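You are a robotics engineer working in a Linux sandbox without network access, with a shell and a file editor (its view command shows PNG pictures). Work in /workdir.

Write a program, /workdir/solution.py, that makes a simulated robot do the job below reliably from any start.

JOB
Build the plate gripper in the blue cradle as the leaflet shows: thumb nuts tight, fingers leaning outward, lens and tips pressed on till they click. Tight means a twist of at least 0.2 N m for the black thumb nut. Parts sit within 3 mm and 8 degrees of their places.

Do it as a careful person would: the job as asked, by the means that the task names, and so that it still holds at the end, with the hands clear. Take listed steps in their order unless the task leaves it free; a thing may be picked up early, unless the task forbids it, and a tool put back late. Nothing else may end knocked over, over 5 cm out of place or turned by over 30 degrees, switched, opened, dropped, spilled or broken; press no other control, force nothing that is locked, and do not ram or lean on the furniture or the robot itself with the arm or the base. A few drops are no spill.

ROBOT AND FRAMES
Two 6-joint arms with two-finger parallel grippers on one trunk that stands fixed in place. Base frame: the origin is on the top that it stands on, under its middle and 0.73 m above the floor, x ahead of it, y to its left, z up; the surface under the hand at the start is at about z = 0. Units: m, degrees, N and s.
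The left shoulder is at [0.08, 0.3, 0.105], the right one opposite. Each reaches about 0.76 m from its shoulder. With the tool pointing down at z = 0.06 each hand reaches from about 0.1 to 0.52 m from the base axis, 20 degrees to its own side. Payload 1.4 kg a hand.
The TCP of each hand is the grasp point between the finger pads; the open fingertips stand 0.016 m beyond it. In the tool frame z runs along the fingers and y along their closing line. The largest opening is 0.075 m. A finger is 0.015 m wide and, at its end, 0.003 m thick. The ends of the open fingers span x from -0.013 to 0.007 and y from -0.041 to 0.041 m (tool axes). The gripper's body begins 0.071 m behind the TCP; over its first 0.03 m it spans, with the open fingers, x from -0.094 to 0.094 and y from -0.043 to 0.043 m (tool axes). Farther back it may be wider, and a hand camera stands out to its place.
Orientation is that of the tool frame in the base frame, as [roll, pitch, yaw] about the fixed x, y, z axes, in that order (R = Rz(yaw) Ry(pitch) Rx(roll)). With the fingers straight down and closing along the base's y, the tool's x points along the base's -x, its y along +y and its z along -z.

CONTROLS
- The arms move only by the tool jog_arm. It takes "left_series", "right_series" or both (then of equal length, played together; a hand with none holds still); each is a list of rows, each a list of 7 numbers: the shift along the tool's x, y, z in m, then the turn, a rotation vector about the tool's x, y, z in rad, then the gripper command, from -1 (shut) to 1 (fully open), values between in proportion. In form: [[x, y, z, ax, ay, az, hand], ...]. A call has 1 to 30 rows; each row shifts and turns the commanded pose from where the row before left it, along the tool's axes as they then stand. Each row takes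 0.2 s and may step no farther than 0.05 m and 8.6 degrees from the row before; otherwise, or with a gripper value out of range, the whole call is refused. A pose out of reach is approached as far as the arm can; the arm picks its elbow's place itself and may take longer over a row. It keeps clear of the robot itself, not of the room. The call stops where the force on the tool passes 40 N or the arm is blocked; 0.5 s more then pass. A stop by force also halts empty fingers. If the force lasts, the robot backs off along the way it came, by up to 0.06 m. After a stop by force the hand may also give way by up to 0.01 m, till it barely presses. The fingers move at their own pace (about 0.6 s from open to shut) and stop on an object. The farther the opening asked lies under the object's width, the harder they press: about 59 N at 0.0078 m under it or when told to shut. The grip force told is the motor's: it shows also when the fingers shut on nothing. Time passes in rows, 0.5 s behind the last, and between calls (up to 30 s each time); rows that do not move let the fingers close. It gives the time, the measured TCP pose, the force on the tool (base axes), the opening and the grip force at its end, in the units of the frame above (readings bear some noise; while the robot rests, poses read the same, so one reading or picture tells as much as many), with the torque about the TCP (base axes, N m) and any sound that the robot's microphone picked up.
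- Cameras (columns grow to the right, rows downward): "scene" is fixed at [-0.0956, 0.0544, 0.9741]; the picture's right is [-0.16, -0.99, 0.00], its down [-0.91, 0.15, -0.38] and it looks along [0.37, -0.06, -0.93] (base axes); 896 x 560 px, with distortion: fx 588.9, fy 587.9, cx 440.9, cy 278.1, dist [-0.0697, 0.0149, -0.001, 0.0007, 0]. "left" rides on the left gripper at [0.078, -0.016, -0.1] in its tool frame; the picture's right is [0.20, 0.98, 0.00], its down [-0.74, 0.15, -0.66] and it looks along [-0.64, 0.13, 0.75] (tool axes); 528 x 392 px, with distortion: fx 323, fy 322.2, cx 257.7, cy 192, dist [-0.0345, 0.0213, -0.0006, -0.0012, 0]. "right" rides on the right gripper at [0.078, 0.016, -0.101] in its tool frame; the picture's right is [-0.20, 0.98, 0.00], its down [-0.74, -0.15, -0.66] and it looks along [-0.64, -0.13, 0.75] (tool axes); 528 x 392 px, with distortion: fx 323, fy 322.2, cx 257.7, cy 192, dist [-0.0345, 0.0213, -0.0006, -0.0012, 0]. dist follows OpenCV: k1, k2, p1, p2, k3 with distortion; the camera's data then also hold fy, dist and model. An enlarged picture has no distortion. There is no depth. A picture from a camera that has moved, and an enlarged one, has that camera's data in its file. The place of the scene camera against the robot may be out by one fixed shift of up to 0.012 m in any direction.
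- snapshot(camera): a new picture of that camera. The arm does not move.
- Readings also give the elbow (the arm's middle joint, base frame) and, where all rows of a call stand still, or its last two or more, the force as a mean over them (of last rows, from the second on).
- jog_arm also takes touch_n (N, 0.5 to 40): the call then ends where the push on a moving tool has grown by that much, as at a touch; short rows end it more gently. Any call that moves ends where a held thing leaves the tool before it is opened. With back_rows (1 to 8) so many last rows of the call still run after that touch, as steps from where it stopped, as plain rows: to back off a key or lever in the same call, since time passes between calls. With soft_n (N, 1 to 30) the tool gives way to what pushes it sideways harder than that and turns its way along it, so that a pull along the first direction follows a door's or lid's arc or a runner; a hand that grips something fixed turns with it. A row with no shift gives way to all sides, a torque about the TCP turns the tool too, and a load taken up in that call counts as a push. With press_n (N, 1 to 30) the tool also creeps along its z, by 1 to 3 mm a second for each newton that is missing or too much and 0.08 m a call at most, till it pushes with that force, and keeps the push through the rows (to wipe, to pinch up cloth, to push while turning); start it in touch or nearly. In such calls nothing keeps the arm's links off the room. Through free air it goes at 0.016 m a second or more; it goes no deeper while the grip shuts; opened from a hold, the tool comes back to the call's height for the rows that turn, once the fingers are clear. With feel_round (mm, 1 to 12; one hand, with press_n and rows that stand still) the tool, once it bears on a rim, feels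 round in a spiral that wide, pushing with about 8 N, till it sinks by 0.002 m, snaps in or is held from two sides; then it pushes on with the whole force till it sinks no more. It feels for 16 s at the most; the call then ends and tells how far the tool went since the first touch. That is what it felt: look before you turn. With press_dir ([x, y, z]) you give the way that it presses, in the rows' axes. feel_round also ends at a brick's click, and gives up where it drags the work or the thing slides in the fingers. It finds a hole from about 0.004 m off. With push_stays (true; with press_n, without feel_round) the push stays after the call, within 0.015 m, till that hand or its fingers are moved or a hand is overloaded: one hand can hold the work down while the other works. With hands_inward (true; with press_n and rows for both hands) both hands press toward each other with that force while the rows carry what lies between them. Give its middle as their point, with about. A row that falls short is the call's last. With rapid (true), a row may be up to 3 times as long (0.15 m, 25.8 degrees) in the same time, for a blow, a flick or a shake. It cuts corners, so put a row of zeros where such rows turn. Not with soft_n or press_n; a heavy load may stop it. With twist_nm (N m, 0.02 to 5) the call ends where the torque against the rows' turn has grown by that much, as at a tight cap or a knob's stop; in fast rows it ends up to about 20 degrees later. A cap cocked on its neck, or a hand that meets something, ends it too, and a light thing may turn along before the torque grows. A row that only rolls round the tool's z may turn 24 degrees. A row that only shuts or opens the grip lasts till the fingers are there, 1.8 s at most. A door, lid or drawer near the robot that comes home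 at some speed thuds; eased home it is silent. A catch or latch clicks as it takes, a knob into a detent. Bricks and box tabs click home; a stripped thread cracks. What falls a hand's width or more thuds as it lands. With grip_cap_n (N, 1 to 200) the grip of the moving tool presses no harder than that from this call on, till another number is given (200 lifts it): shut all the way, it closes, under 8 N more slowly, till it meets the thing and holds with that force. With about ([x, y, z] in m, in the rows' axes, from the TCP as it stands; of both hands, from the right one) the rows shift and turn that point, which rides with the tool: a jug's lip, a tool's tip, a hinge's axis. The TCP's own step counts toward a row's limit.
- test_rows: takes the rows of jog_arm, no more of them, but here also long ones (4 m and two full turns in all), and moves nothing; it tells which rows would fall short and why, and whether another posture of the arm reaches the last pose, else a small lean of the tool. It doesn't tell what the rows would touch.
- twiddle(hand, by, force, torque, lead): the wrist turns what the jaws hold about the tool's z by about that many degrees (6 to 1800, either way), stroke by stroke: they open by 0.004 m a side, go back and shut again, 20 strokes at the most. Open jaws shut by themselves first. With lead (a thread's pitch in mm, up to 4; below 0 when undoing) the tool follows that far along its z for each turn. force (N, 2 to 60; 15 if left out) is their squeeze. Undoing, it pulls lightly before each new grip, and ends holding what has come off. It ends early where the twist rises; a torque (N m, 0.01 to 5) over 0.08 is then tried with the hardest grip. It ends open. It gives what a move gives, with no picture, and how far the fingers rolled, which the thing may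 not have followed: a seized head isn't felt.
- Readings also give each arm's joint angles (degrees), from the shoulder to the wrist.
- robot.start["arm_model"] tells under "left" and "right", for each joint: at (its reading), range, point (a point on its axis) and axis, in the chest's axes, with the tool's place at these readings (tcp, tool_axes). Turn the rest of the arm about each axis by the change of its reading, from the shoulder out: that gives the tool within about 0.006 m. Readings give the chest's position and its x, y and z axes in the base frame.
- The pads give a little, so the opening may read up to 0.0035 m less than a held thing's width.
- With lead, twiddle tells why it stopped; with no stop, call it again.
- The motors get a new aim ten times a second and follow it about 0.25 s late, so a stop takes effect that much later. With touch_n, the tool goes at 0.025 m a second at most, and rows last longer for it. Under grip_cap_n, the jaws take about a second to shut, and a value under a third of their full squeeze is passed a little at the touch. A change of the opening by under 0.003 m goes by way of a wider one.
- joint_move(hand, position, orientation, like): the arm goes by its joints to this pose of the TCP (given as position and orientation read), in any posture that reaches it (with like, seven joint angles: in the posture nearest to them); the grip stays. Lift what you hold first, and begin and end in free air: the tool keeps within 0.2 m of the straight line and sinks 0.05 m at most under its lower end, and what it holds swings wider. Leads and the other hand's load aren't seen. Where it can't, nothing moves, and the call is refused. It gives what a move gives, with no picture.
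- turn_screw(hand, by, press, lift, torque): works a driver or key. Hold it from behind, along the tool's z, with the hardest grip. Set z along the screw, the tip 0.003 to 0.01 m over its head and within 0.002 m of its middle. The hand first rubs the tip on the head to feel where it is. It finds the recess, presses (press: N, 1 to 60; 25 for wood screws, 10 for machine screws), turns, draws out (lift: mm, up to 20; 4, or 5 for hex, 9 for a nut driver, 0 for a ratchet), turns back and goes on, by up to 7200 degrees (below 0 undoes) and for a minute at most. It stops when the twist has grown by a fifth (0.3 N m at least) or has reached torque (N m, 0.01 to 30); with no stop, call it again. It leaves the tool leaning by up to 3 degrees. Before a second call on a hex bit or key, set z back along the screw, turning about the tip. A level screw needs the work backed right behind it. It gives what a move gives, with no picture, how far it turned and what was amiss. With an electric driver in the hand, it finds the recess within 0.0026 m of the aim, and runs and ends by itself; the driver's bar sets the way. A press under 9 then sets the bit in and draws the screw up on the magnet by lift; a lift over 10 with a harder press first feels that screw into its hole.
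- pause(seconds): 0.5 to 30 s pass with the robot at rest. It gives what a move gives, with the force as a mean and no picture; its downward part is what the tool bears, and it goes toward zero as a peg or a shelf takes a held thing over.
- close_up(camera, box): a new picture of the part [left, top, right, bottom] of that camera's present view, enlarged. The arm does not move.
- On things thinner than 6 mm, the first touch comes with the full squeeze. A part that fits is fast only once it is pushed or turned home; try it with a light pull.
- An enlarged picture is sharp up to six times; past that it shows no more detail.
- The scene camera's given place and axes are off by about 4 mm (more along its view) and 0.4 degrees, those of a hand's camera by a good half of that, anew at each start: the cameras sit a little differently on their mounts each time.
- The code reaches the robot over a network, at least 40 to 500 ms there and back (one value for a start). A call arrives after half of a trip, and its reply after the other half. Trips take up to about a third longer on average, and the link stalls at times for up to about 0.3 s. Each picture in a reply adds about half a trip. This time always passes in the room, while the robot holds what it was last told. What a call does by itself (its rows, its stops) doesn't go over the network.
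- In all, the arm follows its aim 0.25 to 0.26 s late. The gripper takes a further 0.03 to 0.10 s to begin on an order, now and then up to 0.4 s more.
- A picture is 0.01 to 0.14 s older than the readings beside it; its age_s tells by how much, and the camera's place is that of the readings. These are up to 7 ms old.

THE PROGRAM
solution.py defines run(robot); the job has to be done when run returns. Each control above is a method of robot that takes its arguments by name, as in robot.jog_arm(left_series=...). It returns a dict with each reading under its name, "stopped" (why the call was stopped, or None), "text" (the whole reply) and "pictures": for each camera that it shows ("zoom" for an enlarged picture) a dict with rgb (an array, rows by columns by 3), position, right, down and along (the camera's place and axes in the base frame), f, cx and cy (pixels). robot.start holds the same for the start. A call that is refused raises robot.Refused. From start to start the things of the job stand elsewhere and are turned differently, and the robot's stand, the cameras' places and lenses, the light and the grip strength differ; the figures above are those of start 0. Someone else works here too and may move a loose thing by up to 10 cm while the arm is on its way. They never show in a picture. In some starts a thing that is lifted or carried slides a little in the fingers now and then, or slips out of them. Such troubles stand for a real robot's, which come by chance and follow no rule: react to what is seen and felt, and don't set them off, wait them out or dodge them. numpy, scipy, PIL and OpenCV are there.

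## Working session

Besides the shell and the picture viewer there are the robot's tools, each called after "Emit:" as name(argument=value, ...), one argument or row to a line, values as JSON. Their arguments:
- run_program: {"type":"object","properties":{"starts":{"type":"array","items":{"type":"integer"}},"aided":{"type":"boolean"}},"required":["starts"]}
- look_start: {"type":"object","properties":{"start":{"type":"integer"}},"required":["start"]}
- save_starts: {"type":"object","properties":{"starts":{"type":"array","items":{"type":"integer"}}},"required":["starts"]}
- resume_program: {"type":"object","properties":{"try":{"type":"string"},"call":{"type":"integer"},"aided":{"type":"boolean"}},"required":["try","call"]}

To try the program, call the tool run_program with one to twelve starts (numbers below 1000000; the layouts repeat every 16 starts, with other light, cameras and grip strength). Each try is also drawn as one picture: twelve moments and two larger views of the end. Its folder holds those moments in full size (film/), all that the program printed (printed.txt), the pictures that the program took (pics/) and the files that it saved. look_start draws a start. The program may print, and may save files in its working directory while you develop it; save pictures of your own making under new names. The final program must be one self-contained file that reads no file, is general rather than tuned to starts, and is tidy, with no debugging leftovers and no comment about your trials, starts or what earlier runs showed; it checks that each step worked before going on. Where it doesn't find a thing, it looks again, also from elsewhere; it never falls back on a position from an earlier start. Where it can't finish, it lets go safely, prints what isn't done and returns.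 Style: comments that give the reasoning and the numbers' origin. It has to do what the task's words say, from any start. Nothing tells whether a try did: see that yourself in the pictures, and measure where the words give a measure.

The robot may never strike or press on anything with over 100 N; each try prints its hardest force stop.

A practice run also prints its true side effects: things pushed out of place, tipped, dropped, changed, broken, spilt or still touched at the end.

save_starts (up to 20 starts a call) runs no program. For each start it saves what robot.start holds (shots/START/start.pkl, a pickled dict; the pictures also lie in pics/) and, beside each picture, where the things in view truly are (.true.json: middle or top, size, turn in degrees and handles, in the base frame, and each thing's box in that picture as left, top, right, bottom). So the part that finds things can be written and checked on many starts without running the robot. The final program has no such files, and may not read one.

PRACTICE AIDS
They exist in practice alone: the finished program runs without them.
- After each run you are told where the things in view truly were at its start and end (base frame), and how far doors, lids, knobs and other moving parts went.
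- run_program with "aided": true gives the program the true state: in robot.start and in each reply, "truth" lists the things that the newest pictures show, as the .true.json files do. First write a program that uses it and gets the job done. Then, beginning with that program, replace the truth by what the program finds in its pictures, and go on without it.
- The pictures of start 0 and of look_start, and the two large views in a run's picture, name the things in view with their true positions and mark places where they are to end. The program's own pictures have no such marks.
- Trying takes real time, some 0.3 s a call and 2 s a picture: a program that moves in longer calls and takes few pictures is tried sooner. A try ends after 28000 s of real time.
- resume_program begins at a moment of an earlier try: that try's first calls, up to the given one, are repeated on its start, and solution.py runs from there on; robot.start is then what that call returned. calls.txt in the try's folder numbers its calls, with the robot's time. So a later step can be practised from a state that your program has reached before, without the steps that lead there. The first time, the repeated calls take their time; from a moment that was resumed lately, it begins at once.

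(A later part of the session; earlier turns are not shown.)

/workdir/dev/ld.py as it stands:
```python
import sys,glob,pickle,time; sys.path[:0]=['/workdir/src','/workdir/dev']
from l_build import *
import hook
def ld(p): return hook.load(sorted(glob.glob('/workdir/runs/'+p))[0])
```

```bash
cd /workdir; ls; ls dev src; wc -l src/*; cat dev/q13.py; cat dev/far.py; cat dev/stub.sh
```

```text
dev
final.py
pics
runs
shots
solution.py
src
start0
dev:
__pycache__
build.py
cal0.pkl
cal0.py
cal1.py
cradles.pkl
d0.py
d1.py
d2.py
d3.py
d4.py
d5.py
dbg.py
e1.py
e2.py
e3.py
e4.py
ev.py
far.py
fit_cover.pkl
fit_cradle.pkl
fit_disc.pkl
fit_finger.pkl
fit_housing.pkl
fit_lens.pkl
fit_motor.pkl
fit_nut.pkl
fit_slider.pkl
fit_tip.pkl
fitdims.py
fr.py
g0.py
g1.py
g2.py
g3.py
hook.py
j0.py
jaw.pkl
k0.py
lay.py
ld.py
lf.py
lg.sh
m0.py
mont.py
mv.py
ov.py
p0.py
plot.py
q13.py
q4.py
q4b.py
q4c.py
q5.py
q6.py
q7.py
s0.py
s1.py
s2.py
shapes0.py
src_029
stub.sh
sub.py
sv.pkl
sv.py
t0.py
t1.py
t2.py
t3.py
t4.py
t5.py
tm.py
trims.npy
v0.py

src:
__pycache__
a_kin.py
b_shape.py
c_vision.py
d_parts.py
e_arm.py
f_table.py
g_kinds.py
h_room.py
head.txt
i_survey.py
j_plan.py
k_hand.py
l_build.py
      0 src/__pycache__
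    161 src/a_kin.py
    111 src/b_shape.py
    193 src/c_vision.py
     53 src/d_parts.py
    310 src/e_arm.py
     79 src/f_table.py
    109 src/g_kinds.py
    241 src/h_room.py
     15 src/head.txt
    222 src/i_survey.py
    152 src/j_plan.py
    306 src/k_hand.py
    391 src/l_build.py
   2343 total
from ld import *
for d in ('033_start13','033_start29','033_start45','033_start61','032_start19','032_start4'):
    job=ld(d+'/s*survey*'); t0=time.time()
    for part in job.parts:
        seat=job.stranded(part)
        if seat is None: continue
        t1=time.time()
        try: pl,direct=job.plan(part,seat); print(d,part.kind.name,pl.grasp.family,direct,round(pl.cost,1),pl.target[:2,3],pl.opening,pl.release,'%.0fs'%(time.time()-t1))
        except NoWay as e: print(d,part.kind.name,e,'%.0fs'%(time.time()-t1))
    print(d,'%.0fs'%(time.time()-t0))
import sys; sys.path[:0]=['/workdir/src','/workdir/dev']
from l_build import *
import hook,time,traceback
def run(robot):
    r=hook.Proxy(robot)
    job=Builder(r); job.survey(); job.take_stock(); hook.save(job,'survey')
    far=lambda p:min(np.linalg.norm(p.T[:3,3]-a.base) for a in job.arms)
    for i in range(8):
        try:
            job.hunt(3)
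            part=max(job.parts,key=far)
            if far(part)<.62: break
            seat=job.cradle@flat(.04,0,0,.13)
            plan,direct=job.plan(part,seat)
            log('plan',part.kind.name,plan.arm.hand,plan.grasp.family,direct,plan.cost,far(part),plan.opening/MM); print(part.kind.name,plan.grasp.family,round(far(part),3))
            job.trying=plan.arm,part.T@plan.grasp.G
            if direct: break
            if job.take(plan): job.set_down(plan.target,plan.release)
        except Trouble as t:
            print('T',t); log('TROUBLE',t); job.failures+=[job.trying]*bool(job.trying); job.recover()
    job.withdraw()
#!/bin/bash
# stub.sh RESUME_PKL|None "stop kinds"
R=$1; [ "$R" != None ] && R="'$(ls /workdir/runs/$1)'"
cat > /workdir/solution.py <<F
import sys; sys.path[:0]=['/workdir/src','/workdir/dev']
from l_build import *
import hook,time,traceback
RESUME=$R
hook.STOP='$2'.split()
def run(robot):
    r=hook.Proxy(robot); t0=time.time(); c0=time.process_time()
    try:
        if RESUME: job=hook.load(RESUME)
        else:
            job=Builder(r); job.survey(); hook.save(job,'survey')
        job.build(); job.withdraw(); print('undone',[k.name for k in job.undone()])
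    except (Exception,SystemExit): log(traceback.format_exc()); print(traceback.format_exc()[-150:])
    import resource; print("MB",resource.getrusage(0).ru_maxrss>>10,"calls",r.n,'sim',r.t,'real',round(time.time()-t0),'cpu',round(time.process_time()-c0))
F
cd /workdir; python -c "import solution"; grep RESUME= solution.pywc: src/__pycache__: Is a directory
```

```bash
cd /workdir; cat src/j_plan.py
```

```text
from i_survey import *  # build: skip


# ----------------------------------------------------------------------------
# Choosing a hand and a grasp that suit both where a part is and where it goes
# ----------------------------------------------------------------------------

HOVER = 8 * MM  # over the first touch, for the first look at a seat
LOOK_HEIGHT = .045  # from here the camera sees past the jaws to what they will take
TAKE_GAPS, LEAVE_GAPS = (7 * MM, 4.5 * MM, 2.5 * MM), (3.5 * MM, 2 * MM)  # between each open jaw and the part
NUT_OPENING = .042  # swinging back round a nut, the hand strays by up to 6 mm
DETOUR = 3.5  # the cost of putting a part down on the way; a good grasp costs under 1


def rise_over(kind, T, tools):
    """How far tools must rise for their fingertips to be 10 mm over a part."""
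    return move(T, kind.shape.corners)[:, 2].max() + .01 - tools[..., 2, 3] - TIP_Z * tools[..., 2, 2]


def shakiness(q):
    """0 for a well bent elbow, 1 at 42 degrees: nearly straight, it and the shoulder set each other off."""
    return np.maximum(60 - q[..., 2] / DEG, 0) / 18


class Plan:
    """target is the part's pose at its destination; opening and release are the widths at both ends."""

    def __init__(self, cost, arm, part, grasp, opening, target, release):
        self.cost, self.arm, self.part, self.grasp = cost, arm, part, grasp
        self.opening, self.target, self.release = opening, target, release


class Planner(Surveyor):
    def __init__(self, robot):
        super().__init__(robot)
        self.failures = []  # (arm, pose of its tool) for each grasp that went wrong

    def ratings(self, arm, part, T, grasps, gaps, lift):
        """For each grasp of the part at the pose T: its cost (infinite if it cannot be done) and opening."""
        tools = T @ np.array([g.G for g in grasps])
        heights = np.r_[[0 * tools[:, 0, 0]], np.linspace(.004, lift + 0 * tools[:, 0, 0], 4)].T
        Q = arm.solve(shifted(tools[:, None], heights[..., None] * EZ), 4 * DEG)
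        widths = np.array([g.width for g in grasps])
        costs, openings = np.full(len(grasps), np.inf), widths.copy()
        reachable = ~np.isnan(Q).any((1, 2))
        for width, space in itertools.product(set(widths), gaps):
            i = np.flatnonzero(reachable & (widths == width) & (costs > .3))
            opening = min(width + 2 * space, FULL_OPENING)
            room = self.clearance(arm, Q[i, 1:], opening, skip=[part], floor=-1).reshape(-1, 4).min(1)
            own = self.clearance(arm, Q[i, 0], opening, skip=[part], also=[(part.kind.blocks, T)], floor=0)
            cost = (np.maximum(6 - room / MM, 0) / 3) ** 2 + (gaps[0] - space) / (4 * MM)
            better = (room > 1.2 * MM) & (own > .7 * MM) & (cost < costs[i])
            costs[i[better]], openings[i[better]] = cost[better], opening
        # A stretched arm is soft, and a joint near its end leaves no room for corrections.
        read = np.nan_to_num(Q) - arm.errors[0]
        spare = np.minimum(read - LIMITS[:, 0], LIMITS[:, 1] - read).min((1, 2)) / DEG
        radius = np.linalg.norm(tools[:, :2, 3] - arm.base[:2], axis=1)
        costs += (np.maximum(10 - spare, 0) / 8) ** 2 + (np.maximum(radius - .35, 0) / .2) ** 2 + shakiness(read[:, 0]) ** 2
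        for failed in (U for a, U in self.failures if a is arm):  # like within about 20 mm or 25 degrees
            costs += 2.5 * np.exp(-np.sum(((tools - failed) * [1.6, 1.6, 1.6, 50]) ** 2, axis=(1, 2)))
        return costs + (read[:, 0, 4] / (70 * DEG)) ** 2 + (read[:, 0, 5] / (250 * DEG)) ** 2, openings

    def takings(self, arm, part, T, grasps):
        """(cost, grasp, opening) for each grasp that takes the part from the pose T. The camera should see it."""
        tools = T @ np.array([g.G for g in grasps])
        costs, openings = self.ratings(arm, part, T, grasps, TAKE_GAPS, rise_over(part.kind, T, tools))
        for height in (0, LOOK_HEIGHT):
            eyes = (tools @ arm.mount)[:, :3, 3] + height * EZ
            costs += 3 * self.hidden(move(T, part.kind.shape.centre), eyes, [part])
        return [taking for taking in zip(costs, grasps, openings) if taking[0] < np.inf]

    def leavings(self, arm, part, T, grasps):
        """The best grasp of each family for leaving the part at T: family -> (cost, grasp, opening)."""
        lift = part.kind.clear + HOVER if T[2, 3] else .02
        costs, openings = self.ratings(arm, part, T, grasps, LEAVE_GAPS, max(lift, .02))
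        return {grasps[i].family: (costs[i] + grasps[i].cost, grasps[i], openings[i])
                for i in np.argsort(-costs) if costs[i] < np.inf}

    def turning(self, nut):
        """The hand and the grasp for screwing a nut. Strokes of half a turn need thirteen headings in a row."""
        options = []
        for arm, tilt in itertools.product(self.arms, TILTS):
            grasps = [g for g in nut.kind.grasps if g.family[4] == tilt]
            costs, _ = self.ratings(arm, nut, nut.upright, grasps, [(NUT_OPENING - grasps[0].width) / 2], .03)
            i = costs.argmin()
            free = np.roll(costs < np.inf, -i)
            run = np.argmin(np.r_[free, False]) + np.argmin(np.r_[free[::-1], False])
            if run > 2:
                options.append((costs[i] + grasps[i].cost + (max(13 - run, 0) / 4) ** 2, arm, grasps[i]))
        if not options:
            raise Trouble("neither hand can turn the thumb nut")
        return min(options, key=lambda option: option[0])[1:]

    def cheapest(self, part, T, takings, leavings):
        """The best plan that joins one arm's taking of the part to its leaving it at T."""
        best = Plan(np.inf, *[None] * 6)
        for arm in takings:
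            for cost, grasp, opening in takings[arm]:
                more, last, release = leavings[arm].get(grasp.family, (np.inf, None, None))
                if .6 * cost + more < best.cost:
                    best = Plan(.6 * cost + more, arm, part, grasp, opening, T @ last.G @ inv(grasp.G), release)
        return best

    def plan(self, part, seat):
        """The best way to the seat, or else to a free spot from which there is a good one: (plan, is direct)."""
        kind = part.kind
        at_seat = {arm: self.leavings(arm, part, seat, [g for g in kind.grasps if g.fits]) for arm in self.arms}
        for grasps in (kind.grasps, kind.grasps + kind.stretches):
            takings = {arm: ways for arm in self.arms if (ways := self.takings(arm, part, part.upright, grasps))}
            if any(cost < DETOUR for ways in takings.values() for cost, _, _ in ways):
                break
        families = {grasp.family for ways in takings.values() for _, grasp, _ in ways}
        grasps = [g for g in grasps if g.family in families]
        direct = self.cheapest(part, seat, takings, at_seat)
        best = (direct.cost, direct, True)
        enough = DETOUR + 1 + min([way[0] for ways in at_seat.values() for way in ways.values()], default=np.inf)
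        tilt = min((family[4] for family in families), default=0)  # a level tool needs a stretched arm
        for i, T in enumerate(self.spots(part, max(.28, .0088 * tilt)) if takings and direct.cost > enough else []):
            first = self.cheapest(part, T, takings, {arm: self.leavings(arm, part, T, grasps) for arm in takings})
            if first.cost < np.inf:
                second = self.cheapest(part, seat, {a: self.takings(a, part, T, kind.grasps) for a in self.arms}, at_seat)
                best = min(best, (DETOUR + .3 * first.cost + second.cost, first, False), key=lambda b: b[0])
            if best[0] < enough + i / 4:  # the longer the search, the less choosy
                break
        if best[0] == np.inf:
            raise NoWay("neither hand can bring the %s to its place" % kind.title)
        return best[1:]

    def stranded(self, part):
        """Would the gripper, built up to this part, leave no fair way to take it? If so, returns a seat for it."""
        parts, self.parts = self.parts, []
        for kind in list(KINDS.values())[:list(KINDS).index(part.kind.name) + 1]:
            belows = [self.cradle] if kind.below == "cradle" else [p.T for p in self.parts if p.kind.name == kind.below]
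            self.parts += [Part(kind, T @ offset) for T in belows for offset in kind.seats]
        fair = any(cost < 2 * DETOUR for grasps in (kind.grasps, kind.stretches) for arm in self.arms
                   for cost, _, _ in self.takings(arm, part, part.upright, grasps))
        seat, self.parts = self.parts[-1].T, parts
        return None if fair else seat

    def spots(self, part, radius=.28):
        """Poses on bare table, with 25 mm round the part; first those at about that radius from an arm."""
        spots = GRID[::8, ::8].reshape(-1, 3)
        radii = np.sort([np.linalg.norm(spots - arm.base, axis=1) for arm in self.arms], 0)
        order = np.abs(radii[0] - radius) + .6 * np.maximum(radii[1] - radius - .14, 0)
        order += .15 * np.linalg.norm(spots - part.T[:3, 3], axis=1)
        order += 2 * np.maximum(.2 - np.linalg.norm(spots - POLE[0, :3], axis=1), 0)
        turns = itertools.cycle(np.arange(0, 360, 15)[np.arange(24) * 7 % 24] * DEG)
        poses = (flat(*spots[i, :2], next(turns)) for i in np.argsort(order)[:150] for _ in range(2))
        free = (T for T in poses if self.on_table(move(T, 1.4 * part.kind.shape.corners)).all()
                and self.is_free(part.kind, T, [part], .025))
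        return itertools.islice(free, 40)
```

```bash
cd /workdir; cat src/k_hand.py
```

```text
from j_plan import *  # build: skip


# ----------------------------------------------------------------------------
# Finding a part again, taking it up and putting it down
# ----------------------------------------------------------------------------

STILL_THERE = .33  # the score that confirms a part where it is expected
EMPTY = .003  # jaws that are closer than this hold nothing
STAR = np.r_[np.eye(3), -np.eye(3)]


def around(shape, T, margin):
    """Points that frame a shape in a picture."""
    return (move(T, shape.corners[::3])[:, None] + margin * STAR).reshape(-1, 3)


def finer(path):
    """The path with a posture put in between each two."""
    return [q for a, b in zip(path, path[1:]) for q in ((a + b) / 2, b)]


class Load:
    """A part in a hand. H is its pose in the tool frame; score is how well it fitted there."""

    def __init__(self, arm, part, H, score):
        self.arm, self.part, self.kind, self.H, self.score = arm, part, part.kind, H, score

    @property
    def T(self):
        return self.arm.tool @ self.H


class Handler(Planner):
    def __init__(self, robot):
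        super().__init__(robot)
        self.load = None
        self.leads, self.visited = {}, []  # where each kind was last missed; where parts have been looked for

    def use(self, arm):
        for other in self.arms:
            if other is not arm:
                self.park(other)

    def go(self, arm, T):
        """Travel to a pose of the tool, or as near to its lean as the arm gets."""
        goal = self.reach(arm, T)[0]
        if np.isnan(goal).any():
            raise NoWay("the %s hand cannot reach that far" % arm.hand)
        load = self.load
        self.travel(arm, goal, load and (load.kind, load.H), [load.part] if load else [])

    def lift(self, arm, height):
        path = self.rise(arm, arm.q, height)
        if path is None:
            raise Trouble("the %s hand cannot rise" % arm.hand)
        arm.follow(finer(path))

    # -- looking for parts ---------------------------------------------------

    def lacking(self):
        return [kind for kind in KINDS.values() if self.missing(kind.name) > 0]

    def lose(self, part):
        """Note that a part is not where it was thought to be. What the old views show no longer holds."""
        self.parts.remove(part)
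        self.leads[part.kind] = part.T[:3, 3] * [1, 1, 0]
        self.bare *= np.linalg.norm(GRID - self.leads[part.kind], axis=2) > .2
        self.views, self.visited = [], []

    def refresh(self, view):
        """Forget the loose parts that are not where they were, and look for all that are missing."""
        for part in [p for p in self.parts if not p.seat]:
            shape, others, distance = part.kind.shape, self.solids([part]), np.linalg.norm(part.T[:3, 3] - view.eye)
            if distance > .4 or behind_trunk(view.eye, move(part.T, shape.centre), .02):
                continue
            if Edges(view, shape, part.T, others).seen > .7:
                T, score, _ = search(view, shape, [part.T], .015, ON_TABLE, others)
                if score < STILL_THERE or coloured(view, part.kind, T, others) < .3:
                    log("gone", part.kind.name, part.T[:3, 3], score, coloured(view, part.kind, T, others))  # build: skip
                    show(view, [(shape, T)], "gone")  # build: skip
                    self.lose(part)
                elif score > FOUND and distance < .28:
                    part.T, part.score = T, score
        self.find_parts([view])
        if self.lacking():
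            self.views.append(view)
            self.bare += ground_map([view], "table")
        view.forget()

    def face(self, spot, used):
        """Bring a camera to the handiest view of a spot that is not from the places used. Returns its arm."""
        options = []
        for arm in self.arms:
            Q = self.viewpoints(arm, spot, (.2, .27, .35, .45), 0)
            eyes = (forward(arm.base, Q) @ arm.mount)[:, :3, 3]
            sight = eyes - spot
            cost = np.abs(Q - arm.q).sum(1) / 8 + np.abs(Q[:, 4]) + 8 * np.linalg.norm(sight, axis=1) - unit(sight)[:, 2]
            for eye in used:
                cost += 2 * (np.linalg.norm(eyes - eye, axis=1) < .08)
            options += zip(cost + 3 * self.hidden(spot + .01 * EZ, eyes), itertools.repeat(arm), Q)
        for _, arm, q in sorted(options, key=lambda option: option[0])[:12:3]:
            with contextlib.suppress(NoWay):
                self.use(arm)
                arm.aim = 0.0
                self.travel(arm, q)
                return arm
        return None

    def next_spot(self):
        """Where to look: where a part was last, then at patches of its colour, then at what was seen least."""
        unseen = (self.on_table(GRID) / (1 + 20 * self.bare)).astype(np.float32)
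        for blocks, T in self.blocks():
            for block in blocks:
                unseen *= block_distance(GRID, block, T) > .015
        room = cv2.dilate(cv2.blur(unseen, (3, 3)), np.ones((7, 7))).ravel()  # is there room for a part near by?
        leads, patches = [self.leads[kind] for kind in self.lacking() if kind in self.leads], []
        for view, kind in itertools.product(self.views[::-1], self.lacking()):
            for size, u, whole in self.strangers(view, kind.colour):
                spot = view.ground(u, kind.height / 2)
                merit = room[np.abs(GRID - spot).sum(2).argmin()] + .5 * (kind.colour != "plain")  # shadows are plain too
                if kind.patch[0] < size / MM < kind.patch[1] and merit > .4:
                    patches.append((merit + .2 * whole - np.linalg.norm(spot - view.eye), spot))
        for spot in leads + [spot for _, spot in sorted(patches, key=lambda patch: -patch[0])]:
            if all(np.linalg.norm((spot - v)[:2]) > .04 for v in self.visited):
                return spot
        for v in self.visited:
            unseen *= .2 + .8 * (np.linalg.norm(GRID - v, axis=2) > .07)
        centres = [(self.cradle[:3, 3], .45, .1)] + [(lead, .15, 1) for lead in leads]
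        unseen *= sum(weight * np.exp(-(np.linalg.norm(GRID - c, axis=2) / reach) ** 2) for c, reach, weight in centres)
        return GRID[np.unravel_index(cv2.GaussianBlur(unseen, (0, 0), .025 / CELL).argmax(), unseen.shape)]

    def hunt(self, looks):
        """Look for the missing parts. Any place may hold the tallest of them, and the hands keep above that."""
        try:
            for _ in range(looks):
                if self.lacking():
                    self.floor = max(kind.height for kind in self.lacking())
                    self.look_at(self.next_spot())
        finally:
            self.floor = 0.0

    def take_stock(self):
        """Find the parts that the survey missed, and look again at those that it saw only faintly."""
        self.hunt(10)
        for part in list(self.parts):
            if part in self.parts and part.kind.colour == "plain" and part.score < FOUND + .06:
                self.look_at(move(part.T, part.kind.shape.centre))
        self.hunt(6)

    def look_at(self, spot):
        """Search a wide view and a close-up of a spot."""
        log("hunt", [k.name for k in self.lacking()], spot)  # build: skip
        self.visited.append(spot)
        arm = self.face(spot, [view.eye for view in self.views])
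        if arm:
            view = arm.look()
            self.refresh(view)
            show(view, self.solids(), "lookat")  # build: skip
            if self.lacking():
                view = arm.look(spot + .06 * STAR)
                self.find_parts([view])
                show(view, self.solids(), "lookclose")  # build: skip

    def locate(self, arm, part):
        """Measure a part in a close-up; False if it is not there."""
        kind, others = part.kind, self.solids([part])
        view = arm.look(around(kind.shape, part.T, .008))
        poses = [part.upright]
        if kind.period:
            poses += list(shifted(turned(kind, move(part.T, kind.shape.centre)), part.upright[2, 3] * EZ))
        T, score, _ = search(view, kind.shape, poses, .01, loose(10, .15 if part.seat else .8, .3, 10), others)
        log("locate", kind.name, six(gap(part.T, kind.twin(T, part.T))), score)  # build: skip
        show(view, [(kind.shape, T)], "locate")  # build: skip
        if score > STILL_THERE:
            part.T = kind.twin(level(T, (part.T if part.seat else T)[2, 3]), part.T)
        return score > STILL_THERE

    # -- taking and leaving --------------------------------------------------

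    def take(self, plan):
        """Grip the part. False if it, or what stands round it, is not as the plan had it."""
        arm, part, kind, G = plan.arm, plan.part, plan.part.kind, plan.grasp.G
        planned, space = part.T, (plan.opening - plan.grasp.width) / 2
        self.use(arm)
        arm.aim = plan.opening
        over = rise_over(kind, planned, planned @ G)
        heights = np.linspace(max(over, LOOK_HEIGHT * (planned @ G)[2, 2] ** 2), over, 4)
        hovers = shifted(planned @ G, np.outer(heights, EZ))
        free = self.clearance(arm, self.reach(arm, hovers), plan.opening) > .003
        self.go(arm, hovers[np.argmax(np.r_[free[:-1], True])])
        self.refresh(arm.look())
        if part in self.parts and not self.locate(arm, part):
            self.lose(part)
        if part not in self.parts or np.abs(move(part.T, kind.ends) - move(planned, kind.ends)).max() > .006:
            return False
        if self.ratings(arm, part, part.upright, [plan.grasp], [space], over)[0][0] == np.inf:
            return False
        goal = part.T @ G
        arm.settle(shifted(goal, (over - .003) * EZ), np.zeros(3), (space / MM / 2.5, 4, 1.5, 3), 8, .1)
        arm.follow(arm.line(shifted(goal, .001 * EZ), 5 * MM))
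        tolerance = np.array([1.2, .9, .8, min(2, 2 * kind.swing / DEG)]) * (1 + shakiness(arm.q) / 2)
        arm.settle(goal, np.zeros(3), tolerance, 12, .1)
        log("at grasp", six(gap(goal, arm.tool)), arm.force)  # build: skip
        if arm.tool[2, 3] - goal[2, 3] > .003:
            raise Trouble("the jaws came down on something beside the %s" % kind.title)
        H = inv(arm.tool) @ part.T
        H = shifted(H, -move(H, G[:3, 3])[1] * EY)  # the jaws bring it to their middle
        self.grip(arm, kind, plan.grasp)
        view = arm.look(around(kind.shape, arm.tool @ H, .004))
        T, score, _ = fit([view], kind.shape, view.tool @ H, loose(1, .5, .7, 2), (8, 5, 3, 2, 1.3, .9), self.solids([part]))
        log("in hand", six(gap(view.tool @ H, T)), score)  # build: skip
        show(view, [(kind.shape, T), (jaws(round(arm.width, 4)), view.tool)], "hand")  # build: skip
        if score < STILL_THERE:
            raise Trouble("the %s does not lie in the jaws as it should" % kind.title)
        self.load = Load(arm, part, inv(view.tool) @ T, score)
        arm.weight, arm.burden = kind.weight, move(self.load.H, kind.shape.centre)
        self.bare += 2 * (block_distance(GRID, kind.blocks[0], part.T) < .03)
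        self.visited.append(part.T[:3, 3])  # the old views still show it there
        if part.upright[2, 3]:
            self.lift(arm, kind.clear + .004)
        return True

    def grip(self, arm, kind, grasp):
        arm.grip(0.0)
        log("gripped", arm.width / MM, grasp.width / MM, arm.reply[arm.hand + "_finger_force"])  # build: skip
        if not -.005 < arm.width - grasp.width < .003 + .015 * abs(arm.tool[2, 1]):  # slanting pads meet it sooner
            raise Trouble("the jaws closed to %.0f mm on the %s" % (arm.width / MM, kind.title))

    def watch_load(self, view, downs=(0, .002, .005), swings=(0, -5, 5, -12, 12)):
        """Measure the part in the hand again: it may have slid down (m), or swung about the closing line (degrees)."""
        load, tool = self.load, view.tool
        shape, before = load.kind.shape, tool @ load.H
        T, score, _ = fit([view], shape, before, loose(.4, .4, .7, 1))
        if score < .85 * load.score or np.abs(move(T, shape.corners) - move(before, shape.corners)).max() > .8 * MM:
            for down, swing in itertools.product(downs, swings):
                start = shifted(tool @ pose(spin(1, swing * DEG)) @ load.H, -down * EZ)
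                other, better, _ = fit([view], shape, start, loose(2, 3, 5, 3), (8, 5, 3, 2, 1.3, .9))
                if better > score + .03:
                    T, score = other, better
        log("load", six(gap(before, T)), score, load.score)  # build: skip
        if score < .55 * load.score or load.arm.width < EMPTY:
            show(view, [(shape, T)], "shifted")  # build: skip
            raise Trouble("the %s has shifted in the jaws" % load.kind.title)
        load.H = inv(tool) @ T

    def let_go(self, opening):
        """Open, and rise till the fingertips are over the part and the camera sees it."""
        arm, part = self.load.arm, self.load.part
        part.T, self.load = self.load.T, None
        arm.release(opening)
        self.lift(arm, max(rise_over(part.kind, part.T, arm.tool), .03))

    def set_down(self, target, opening):
        load, arm = self.load, self.load.arm
        self.go(arm, shifted(target, .02 * EZ) @ inv(load.H))
        self.watch_load(arm.look(around(load.kind.shape, load.T, .006)))
        arm.follow(arm.line(shifted(target, -.001 * EZ) @ inv(load.H), 3 * MM))
        self.let_go(opening)
        load.part.T = level(load.part.T)

    def put_back(self):
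        """Put the load on bare table. It may have shifted in the jaws."""
        load, arm = self.load, self.load.arm
        opening = min(arm.width + .01, FULL_OPENING)
        with contextlib.suppress(Trouble):
            self.watch_load(arm.look(around(load.kind.shape, load.T, .025)), np.arange(0, .025, .004), range(-36, 37, 9))
        targets = np.array([T @ flat(0, 0, turn) for T in self.spots(load.part) for turn in (0, np.pi)]).reshape(-1, 4, 4)
        Q = arm.solve(shifted(targets, .03 * EZ) @ inv(load.H), 8 * DEG)
        usable = (self.clearance(arm, Q, opening, skip=[load.part]) > .02) & ~np.isnan(arm.solve(targets @ inv(load.H))[:, 0])
        if not usable.any():
            raise Trouble("there is no place to put the %s down" % load.kind.title)
        i = np.where(usable, np.abs(Q - arm.q).sum(1) + 2 * np.abs(Q[:, 4]), np.inf).argmin()
        self.go(arm, forward(arm.base, Q[i]))
        self.lower(targets[i])

    def lower(self, target):
        """Lower the load toward a pose on the table, step by step till it stays behind, and let it go."""
        load, arm = self.load, self.load.arm
        for height in np.arange(load.T[2, 3] - .006, -.02, -.004):
            arm.follow(arm.line(shifted(target, height * EZ) @ inv(load.H), 3 * MM))
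            log("  lowering", height / MM, load.T[2, 3] / MM, arm.force)  # build: skip
            if load.T[2, 3] > height + .004:
                break
        self.let_go(min(arm.width + .01, FULL_OPENING))
        load.part.T = level(load.part.T)

    def recover(self):
        """After a trouble: free the hands, note a part that has fallen, and put down one that is still held."""
        load = self.load
        if load and load.arm.width < EMPTY:
            log("recover: lost", load.kind.name, load.T[:3, 3])  # build: skip
            show(load.arm.look(), [(load.kind.shape, load.T)], "lost")  # build: skip
            load.part.T, load.arm.weight, self.load = load.T, 0.0, None
            self.lose(load.part)
        for arm in self.arms:
            if not arm.synced:
                arm.sync()
            holding = self.load and self.load.arm is arm
            if not holding and arm.aim < arm.width - EMPTY:
                arm.release(min(arm.width + .01, FULL_OPENING))
            if holding or self.clearance(arm, arm.q, arm.width)[0] < .015:
                with contextlib.suppress(Trouble):  # as far as it goes
                    self.lift(arm, .04)
        if self.load:
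            self.put_back()
```

```bash
cd /workdir; cat src/l_build.py
```

```text
from k_hand import *  # build: skip


# ----------------------------------------------------------------------------
# Fitting parts together
# ----------------------------------------------------------------------------

ASSEMBLY = loose(2, 1, .3, .4)  # how well a calibrated arm knows where the cradle is
PITCH = 1 * MM  # of the studs' thread
TWIST = .45  # N m: twice what is asked, as the reading may be off by 0.15
GOES = 12  # for each part; a part that was moved, or has to change hands, takes several

# A slider has 0.6 mm of play in its channel and no chamfer, so it goes in tipped about its
# long axis and set to one side: one edge is 1.5 mm low and well inside, the other rests on the rim.
TIPPED, EDGE_DROP, ASIDE = 4 * DEG, 1.5 * MM, 1.5 * MM


def tipped(target, height, side, aside=ASIDE):
    """The pose that far over the seat; side says which edge is up, and is 0 for a level part."""
    return target @ pose(spin(0, side * TIPPED), [0, side * aside, height])


class Builder(Handler):
    def __init__(self, robot):
        super().__init__(robot)
        self.refused = robot.Refused
        self.trying = None  # the arm and the grasp of the step in hand
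        self.handy = []  # the parts that will stay within reach

    # -- seeing the assembly -------------------------------------------------

    def sight_assembly(self, views, guess, prior, hiders):
        """The cradle's pose in the views, from its edges and those of all that is mounted on it."""
        members = [(CRADLE, np.eye(4))] + [(p.kind.shape, inv(self.cradle) @ p.T) for p in self.mounted()]
        return fit(views, members, guess, prior, (5, 2.5, 1.4, .9), hiders)

    def sight_seat(self, views, seat, cradle, hiders):
        """The seat's pose. The part below has some play, so its own edges have the last word."""
        shift = cradle @ inv(self.cradle)
        if seat.below is None:
            return cradle @ seat.offset
        others = [(shape, shift @ T) for shape, T in self.solids([seat.below])]
        T, score, _ = fit(views, seat.below.kind.shape, shift @ seat.below.T, loose(.4, .15, .5, .7), (3, 2, 1.3, .9),
                          others + hiders)
        log("  below", six(gap(shift @ seat.below.T, T)), score)  # build: skip
        return T @ seat.offset

    def inspect(self, arm, part):
        """Whether a part sits on its seat: it must fit there, and no better a little higher up."""
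        kind = part.kind
        part.T = kind.twin(self.pose_of(part.seat), part.T)
        views = [arm.look(around(kind.shape, part.T, .008)), arm.look()]
        cradle, score, information = self.sight_assembly(views, self.cradle, ASSEMBLY, [])
        log("  inspect assembly", six(gap(self.cradle, cradle)), score)  # build: skip
        shift = cradle @ inv(self.cradle)
        expected, others = shift @ part.T, [(shape, shift @ T) for shape, T in self.solids([part])]
        T, seated, _ = fit(views[:1], kind.shape, expected, loose(.7, .2, .3, 2), (5, 3, 2, 1.3, .9), others)
        U, raised, _ = max((fit(views[:1], kind.shape, shifted(expected, z * EZ), loose(.5, 2, 2, 3), hiders=others)
                            for z in np.linspace(.003, kind.entry, 4)), key=lambda f: f[1])
        log("  inspect", six(gap(expected, T)), seated, six(gap(expected, U)), raised)  # build: skip
        show(views[0], others + [(kind.shape, T)], "inspect")  # build: skip
        sits = seated > STILL_THERE and (raised < seated + .05 or U[2, 3] - expected[2, 3] < .002)
        part.T, part.score = (level(inv(shift) @ T, part.T[2, 3]), seated) if sits else (inv(shift) @ U, raised)
        if score > FOUND:
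            self.learn(views[1], cradle, information)
        return sits

    def check(self, arm, part):
        """Inspect a part, from a second place if need be. One that does not sit is loose again, or lost."""
        if self.inspect(arm, part):
            return
        arm = self.face(move(part.T, part.kind.height * EZ), [move(arm.tool, arm.mount[:3, 3])]) or arm
        if self.inspect(arm, part):
            return
        if part.score < STILL_THERE:
            self.lose(part)
        elif part.kind.name == "nut":
            part.slack = True
        else:
            part.seat = None
        raise Trouble("the %s does not sit in its place" % part.kind.title)

    # -- inserting -----------------------------------------------------------

    def align(self, plan, seat, aim, side):
        """Bring the load to 4 mm over the mouth of its fit, by sight. Returns its pose when seated.

        aim is added to where the seat is seen.
        """
        load, arm, kind = self.load, plan.arm, self.load.kind
        cradle, prior = self.cradle, ASSEMBLY
        hover = tipped(plan.target, kind.clear + HOVER, side)
        if kind.shape.radius > .06:  # it would hide what it goes on, so that is first seen from one side
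            near = hover[:3, 1] * np.sign(hover[:3, 1] @ (arm.base - hover[:3, 3]))
            self.go(arm, shifted(hover, .055 * near + .015 * EZ) @ inv(load.H))
            view = arm.look()
            cradle, score, _ = self.sight_assembly([view], cradle, prior, [(kind.shape, load.T)])
            log("  aside", six(gap(self.cradle, cradle)), score)  # build: skip
            show(view, [(s, cradle @ inv(self.cradle) @ T) for s, T in self.solids()] + [(kind.shape, load.T)], "aside")  # build: skip
            prior = loose(.7, .4, .15, .15)
        self.go(arm, cradle @ inv(self.cradle) @ hover @ inv(load.H))
        for attempt in range(7):
            frame = np.r_[around(kind.shape, load.T, .006), around(kind.shape, plan.target, .006)]
            views = [arm.look(frame)] + ([arm.look()] if attempt == 0 and kind.shape.radius < .06 else [])
            self.watch_load(views[0])
            held = [(kind.shape, views[0].tool @ load.H)]
            cradle, score, _ = self.sight_assembly(views, cradle, prior, held)
            log("  assembly", six(gap(self.cradle, cradle)), score)  # build: skip
            if score < .25:
                raise Trouble("the place for the %s is not to be made out" % kind.title)
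            prior = loose(.5, .2, .08, .12)
            target = shifted(self.sight_seat(views, seat, cradle, held), aim)
            target = kind.twin(level(target, target[2, 3]), plan.target)
            show(views[0], held + [(s, cradle @ inv(self.cradle) @ T) for s, T in self.solids([load.part])], "align")  # build: skip
            # The last 4 mm are gone by the shoulder alone, which leaves the other joints where they are.
            q = arm.line(tipped(target, kind.entry + abs(side) * EDGE_DROP, side) @ inv(load.H))[-1]
            goal, foot = forward(arm.base, q + self.dip(q, -4 * MM)), load.H[:3, 3]
            tolerance = np.array([.5, 2, min(1.5, 1.2 * kind.swing / DEG), .45 * kind.swing / DEG])
            log("  off", six(gap(goal @ load.H, load.T)))  # build: skip
            if attempt == 6 or attempt and arm.within(goal, foot, (1.1 + .2 * attempt) * tolerance):
                return target
            if kind.clear > kind.entry and not attempt:
                arm.settle(shifted(goal, (kind.clear - kind.entry + .002) * EZ), foot, 2.5 * tolerance)
            arm.settle(goal, foot, tolerance, 8)

    def dip(self, q, depth):
        """The turn of the shoulder that lowers the load by so much."""
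        arm = self.load.arm
        return np.eye(6)[1] * depth / -jacobian(arm.base, q, (forward(arm.base, q) @ self.load.H)[:3, 3])[2, 1]

    def press(self, goal, force, cone=0.0, rows=4, way=-EZ):
        """Push the load to a pose with a force that leans by cone and circles, and ease off.

        A lean under the parts' friction cannot slide the load off a flat rim, but it works it down a chamfer.
        """
        load, arm = self.load, self.load.arm
        t = np.arange(1, rows + 1)
        sway = cone * np.minimum(t / 5, 1) * np.minimum((rows - t) / 3, 1)
        forces = force * np.minimum(t / 3, 1)[:, None] * (way + np.c_[np.cos(t * .7), np.sin(t * .7), 0 * t] * sway[:, None])
        path = [blend(load.T, goal, min(1.5 * i / rows, 1)) @ flat(0, 0, 2.5 * s * load.kind.swing * np.sin(i * 1.1))
                for i, s in zip(t, sway)]
        Q = inverse(arm.base, np.array(path) @ inv(load.H))
        if np.isnan(Q).any():
            raise NoWay("the %s hand cannot reach that far" % arm.hand)
        arm.follow(list(Q), forces, load.H[:3, 3], ease=False)
        log("  pressed", six(gap(goal, load.T)), arm.force, arm.clicked)  # build: skip
        arm.follow([arm.q] * 2, np.outer([force / 2, 1], way), load.H[:3, 3], ease=False)

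    def insert(self, target, side):
        """Lower the load into its fit, as far as a light push takes it. Returns its height over the seat."""
        load, arm, kind = self.load, self.load.arm, self.load.kind
        drop = abs(side) * EDGE_DROP

        def height():
            return load.T[2, 3] - target[2, 3]

        for _ in range(3):
            arm.shove(self.dip(arm.q, height() - kind.entry + 2 * MM + drop / 2))
            log("  dipped", six(gap(target, load.T)), arm.force, arm.clicked)  # build: skip
            if height() < kind.entry + .5 * MM:
                break
        if side and height() > kind.entry - 3.5 * MM:  # with the low edge against its wall, the high one falls in
            self.press(tipped(target, kind.entry - 4 * MM, side, -.6 * MM), 3.5, 0, 7, unit(-EZ - side * target[:3, 1]))
            log("  sided", six(gap(target, load.T)), arm.force, arm.clicked)  # build: skip
            if height() > kind.entry - MM and side * (inv(target) @ load.T)[1, 3] < -3 * MM:  # it met no wall
                return height()
        if height() > kind.entry - 2.5 * MM:
            self.press(shifted(target, (kind.entry - 2 * MM - drop) * EZ), 5, .45, 24)
            log("  coned", six(gap(target, load.T)), arm.force, arm.clicked)  # build: skip
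        for force in (2, 5):
            if kind.rest + .8 * MM < height() < kind.entry - 1.5 * MM and not arm.clicked:
                self.press(shifted(target, (kind.rest - MM) * EZ), force, .3, 16)
                log("  pushed", six(gap(target, load.T)), arm.force, arm.clicked)  # build: skip
        return height()

    def fit_in(self, plan, seat):
        """Bring the load down its fit, to its seat or to its thread or catch. Returns the seat's pose as seen."""
        load, arm, kind = self.load, plan.arm, self.load.kind
        aim, side = np.zeros(3), 0
        if kind.name == "slider":  # tip it the way that leaves the joints more room
            Q = arm.solve(np.array([tipped(plan.target, kind.entry, s) for s in BOTH]) @ inv(load.H))
            side = BOTH[np.nan_to_num(np.abs(Q[:, 3:5]).max(1), nan=9).argmin()]
        for _ in range(4):
            target = self.align(plan, seat, aim, side)
            hook.save(self, "aligned")  # build: skip
            if kind.name in hook.STOP: raise SystemExit  # build: skip
            arm.clicked = False
            height = self.insert(target, side)
            if height < min(kind.rest + 2.5 * MM, (kind.rest + kind.entry) / 2) or kind.rest and arm.clicked:
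                return target
            log("RIM", kind.name, height / MM)  # build: skip
            # It rests on the rim. A camera errs along its line of sight, and the height shows by how much.
            sight = move(arm.tool, arm.mount[:3, 3]) - target[:3, 3]
            if height > kind.entry - 1.5 * MM and not side:
                aim = aim + sight / sight[2] * np.clip(height - kind.entry, -2 * MM, 2 * MM)
            arm.follow(arm.line(shifted(target, (kind.clear + .004) * EZ) @ inv(load.H), 3 * MM))
            side = -side
        raise Trouble("the %s does not go into its place" % kind.title)

    def snap(self, target, seat):
        """Press harder and harder till the load clicks home.

        A finger sits loosely and tips over under a push beside its foot, so the push aims at the foot.
        """
        load, arm = self.load, self.load.arm
        way = unit((seat.below.T - self.pose_of(seat))[:3, 3] * [.7, .7, 1])
        for force in (11, 17, 23, 29):
            if not arm.clicked:
                self.press(level(target, load.T[2, 3]), force, .1, 10, way)
                log("  snap", force, six(gap(target, load.T)), arm.clicked)  # build: skip
        self.press(target, 2)
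        if not arm.clicked and load.T[2, 3] - target[2, 3] > MM:
            raise Trouble("the %s does not click" % load.kind.title)

    # -- screwing ------------------------------------------------------------

    def arc(self, arm, nut, step):
        """The postures that turn the tool about the nut's axis, in steps, as far as it can go."""
        turns = flat(0, 0, step * np.arange(1, 30))
        Q = arm.solve(nut.upright @ turns @ inv(nut.upright) @ arm.tool, 5 * DEG)
        free = self.clearance(arm, Q, NUT_OPENING, skip=[nut]) > 1.5 * MM
        return list(Q[:np.argmin(np.r_[free, False])])

    def stroke(self, arm, nut):
        """Turn the gripped nut clockwise, seen from above, as far as the arm goes or till it is tight.

        Once it bears on the cover its twist grows by 0.0125 N m a degree, and the jaws slip at 0.9 N m.
        """
        def twist():
            return arm.reply[arm.hand + "_ft_torque"][2]

        start, path = yaw_of(arm.tool), self.arc(arm, nut, -6.8 * DEG)
        try:
            if path:
                arm.follow(path, np.tile(-2 * EZ, (len(path), 1)), move(inv(arm.tool), nut.T[:3, 3]), False, twist_nm=.2)
        except Trouble as trouble:
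            if "torque" not in str(trouble):
                raise
        if not arm.synced or twist() > .2:
            lead = arm.command - arm.holding(arm.q)
            for q in self.arc(arm, nut, -4 * DEG)[:12]:
                if nut.slack:
                    arm.send([arm.holding(q) + lead] * 2)
                    log("   twist", twist(), arm.q[5] / DEG)  # build: skip
                    nut.slack = twist() < TWIST
        turns = (wrap(start - yaw_of(arm.tool) - 2) + 2) / (2 * np.pi)  # a stroke may pass half a turn
        nut.T = shifted(nut.T, -min(turns * PITCH, nut.T[2, 3] - self.pose_of(nut.seat)[2, 3]) * EZ)
        log("  stroke", turns * 360, nut.T[2, 3] / MM, twist(), arm.width / MM)  # build: skip
        arm.release(NUT_OPENING)
        if not arm.synced:
            arm.sync()

    def tighten(self, nut):
        """Run a nut down its stud stroke by stroke, looking for it anew before each grip."""
        arm, grasp = self.turning(nut)
        log("turning", arm.hand, grasp.family)  # build: skip
        self.trying = arm, nut.upright @ grasp.G
        self.use(arm)
        arm.aim = NUT_OPENING
        self.go(arm, shifted(nut.upright @ grasp.G, .03 * EZ))
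        for _ in range(24):  # six turns bring it down
            if not self.locate(arm, nut):
                break
            goal = nut.kind.twin(nut.T, arm.tool @ inv(grasp.G)) @ grasp.G
            arm.settle(goal, np.zeros(3), (1.5, 1.3, 2, 10), 5)
            self.grip(arm, nut.kind, grasp)
            self.stroke(arm, nut)
            back = self.arc(arm, nut, 6.8 * DEG)
            if not nut.slack or not back:
                break
            arm.follow(back)
        self.lift(arm, .03)
        self.check(arm, nut)
        if nut.slack:
            raise Trouble("the thumb nut is not tight yet")

    # -- the job -------------------------------------------------------------

    def fetch(self):
        """Bring a part nearer that would later be out of reach, if there is one and a way to it. True if it tried."""
        for part in [p for p in self.parts if not p.seat and p.kind is not self.undone()[0] and p not in self.handy]:
            seat = self.stranded(part)
            if seat is None:
                self.handy.append(part)
                continue
            try:
                plan, direct = self.plan(part, seat)
            except NoWay:
                continue
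            if not direct:
                log("plan", part.kind.name, plan.arm.hand, plan.grasp.family, "fetch", plan.cost, 0, 0)  # build: skip
                self.trying = plan.arm, part.T @ plan.grasp.G
                if self.take(plan):
                    self.set_down(plan.target, plan.release)
                return True
        return False

    def mount(self, kind, seat):
        """One go at filling a seat. It may end with the part only found, or only brought within reach."""
        self.hunt(3 if any(p.kind is kind and not p.seat for p in self.parts) else 8)
        T, choice = self.pose_of(seat), [p for p in self.parts if p.kind is kind and not p.seat]
        if not choice:
            raise Trouble("the %s is not to be found" % kind.title)
        part = min(choice, key=lambda p: np.linalg.norm(p.T[:3, 3] - T[:3, 3]))
        plan, direct = self.plan(part, T)
        log("plan", kind.name, plan.arm.hand, plan.grasp.family, direct, plan.cost, plan.opening / MM, plan.release / MM)  # build: skip
        arm, self.trying = plan.arm, (plan.arm, part.T @ plan.grasp.G)
        if not self.take(plan):
            return
        self.trying = arm, plan.target @ plan.grasp.G
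        if not direct:
            return self.set_down(plan.target, plan.release)
        target = self.fit_in(plan, seat)
        if kind.name == "nut":  # a first stroke starts it on its thread
            part.T, part.seat, part.slack, self.load = shifted(target, kind.rest * EZ), seat, True, None
            self.stroke(arm, part)
            part.slack = True
            return self.lift(arm, .03)
        if kind.rest:
            self.snap(target, seat)
        part.seat = seat
        self.let_go(plan.release)
        self.check(arm, part)
        hook.save(self, kind.name)  # build: skip

    def seats(self, kind):
        """The kind's empty seats."""
        belows = [None] if kind.below == "cradle" else [p for p in self.mounted() if p.kind.name == kind.below]
        return [Seat(below, offset) for below in belows for offset in kind.seats
                if not any(p.kind is kind and p.seat.below is below and np.allclose(p.seat.offset, offset) for p in self.mounted())]

    def undone(self):
        """The kinds of which a part is not yet in place, in the leaflet's order."""
        done = [p.kind for p in self.mounted() if not p.slack]
        return [kind for kind in KINDS.values() if done.count(kind) < NEEDED[kind.name]]

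    def build(self):
        goes, troubled = dict.fromkeys(KINDS, 0), False
        troubled = getattr(self, "troubled", False)  # build: skip
        with contextlib.suppress(NoWay):
            self.take_stock()
        while self.undone():
            kind, slack = self.undone()[0], [p for p in self.mounted() if p.slack]
            goes[kind.name] += 1
            if goes[kind.name] > GOES * NEEDED[kind.name]:
                raise Trouble("too many goes at the %s" % kind.title)
            try:
                if troubled:
                    self.recover()
                    troubled = False
                    hook.save(self, "recovered")  # build: skip
                elif slack:
                    self.tighten(slack[0])
                    hook.save(self, "tight")  # build: skip
                elif goes[kind.name] > GOES / 2 or not self.fetch():
                    self.mount(kind, self.seats(kind)[0])
            except (Trouble, self.refused) as trouble:
                print("Setback:", trouble)
                log("TROUBLE", trouble)  # build: skip
                if self.trying and not (self.load and self.load.arm.width < EMPTY):  # a slip is not the grasp's fault
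                    self.failures += [self.trying] * (3 if isinstance(trouble, NoWay) else 1)
                troubled = True
                self.troubled = True; hook.save(self, "trouble"); self.troubled = False  # build: skip
                if "trouble" in hook.STOP: raise SystemExit  # build: skip
            self.trying = None

    def withdraw(self):
        """Leave the hands empty and clear of the work, whatever state the job is in."""
        for _ in range(3 if self.undone() and self.leaflet is not None else 0):
            with contextlib.suppress(Trouble, self.refused):
                self.recover()
                break
        if self.load:
            with contextlib.suppress(Trouble, self.refused):
                self.lower(level(self.load.T))
        for arm in self.arms:
            with contextlib.suppress(Trouble, self.refused):
                self.park(arm)


def run(robot):
    job = Builder(robot)
    try:
        job.survey()
        job.build()
    except (Trouble, robot.Refused) as trouble:
        print("Giving up:", trouble)
    finally:
        job.withdraw()
    undone = ", ".join(kind.title for kind in job.undone())
    print("Not done: " + undone if undone else "The gripper is built.")
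```

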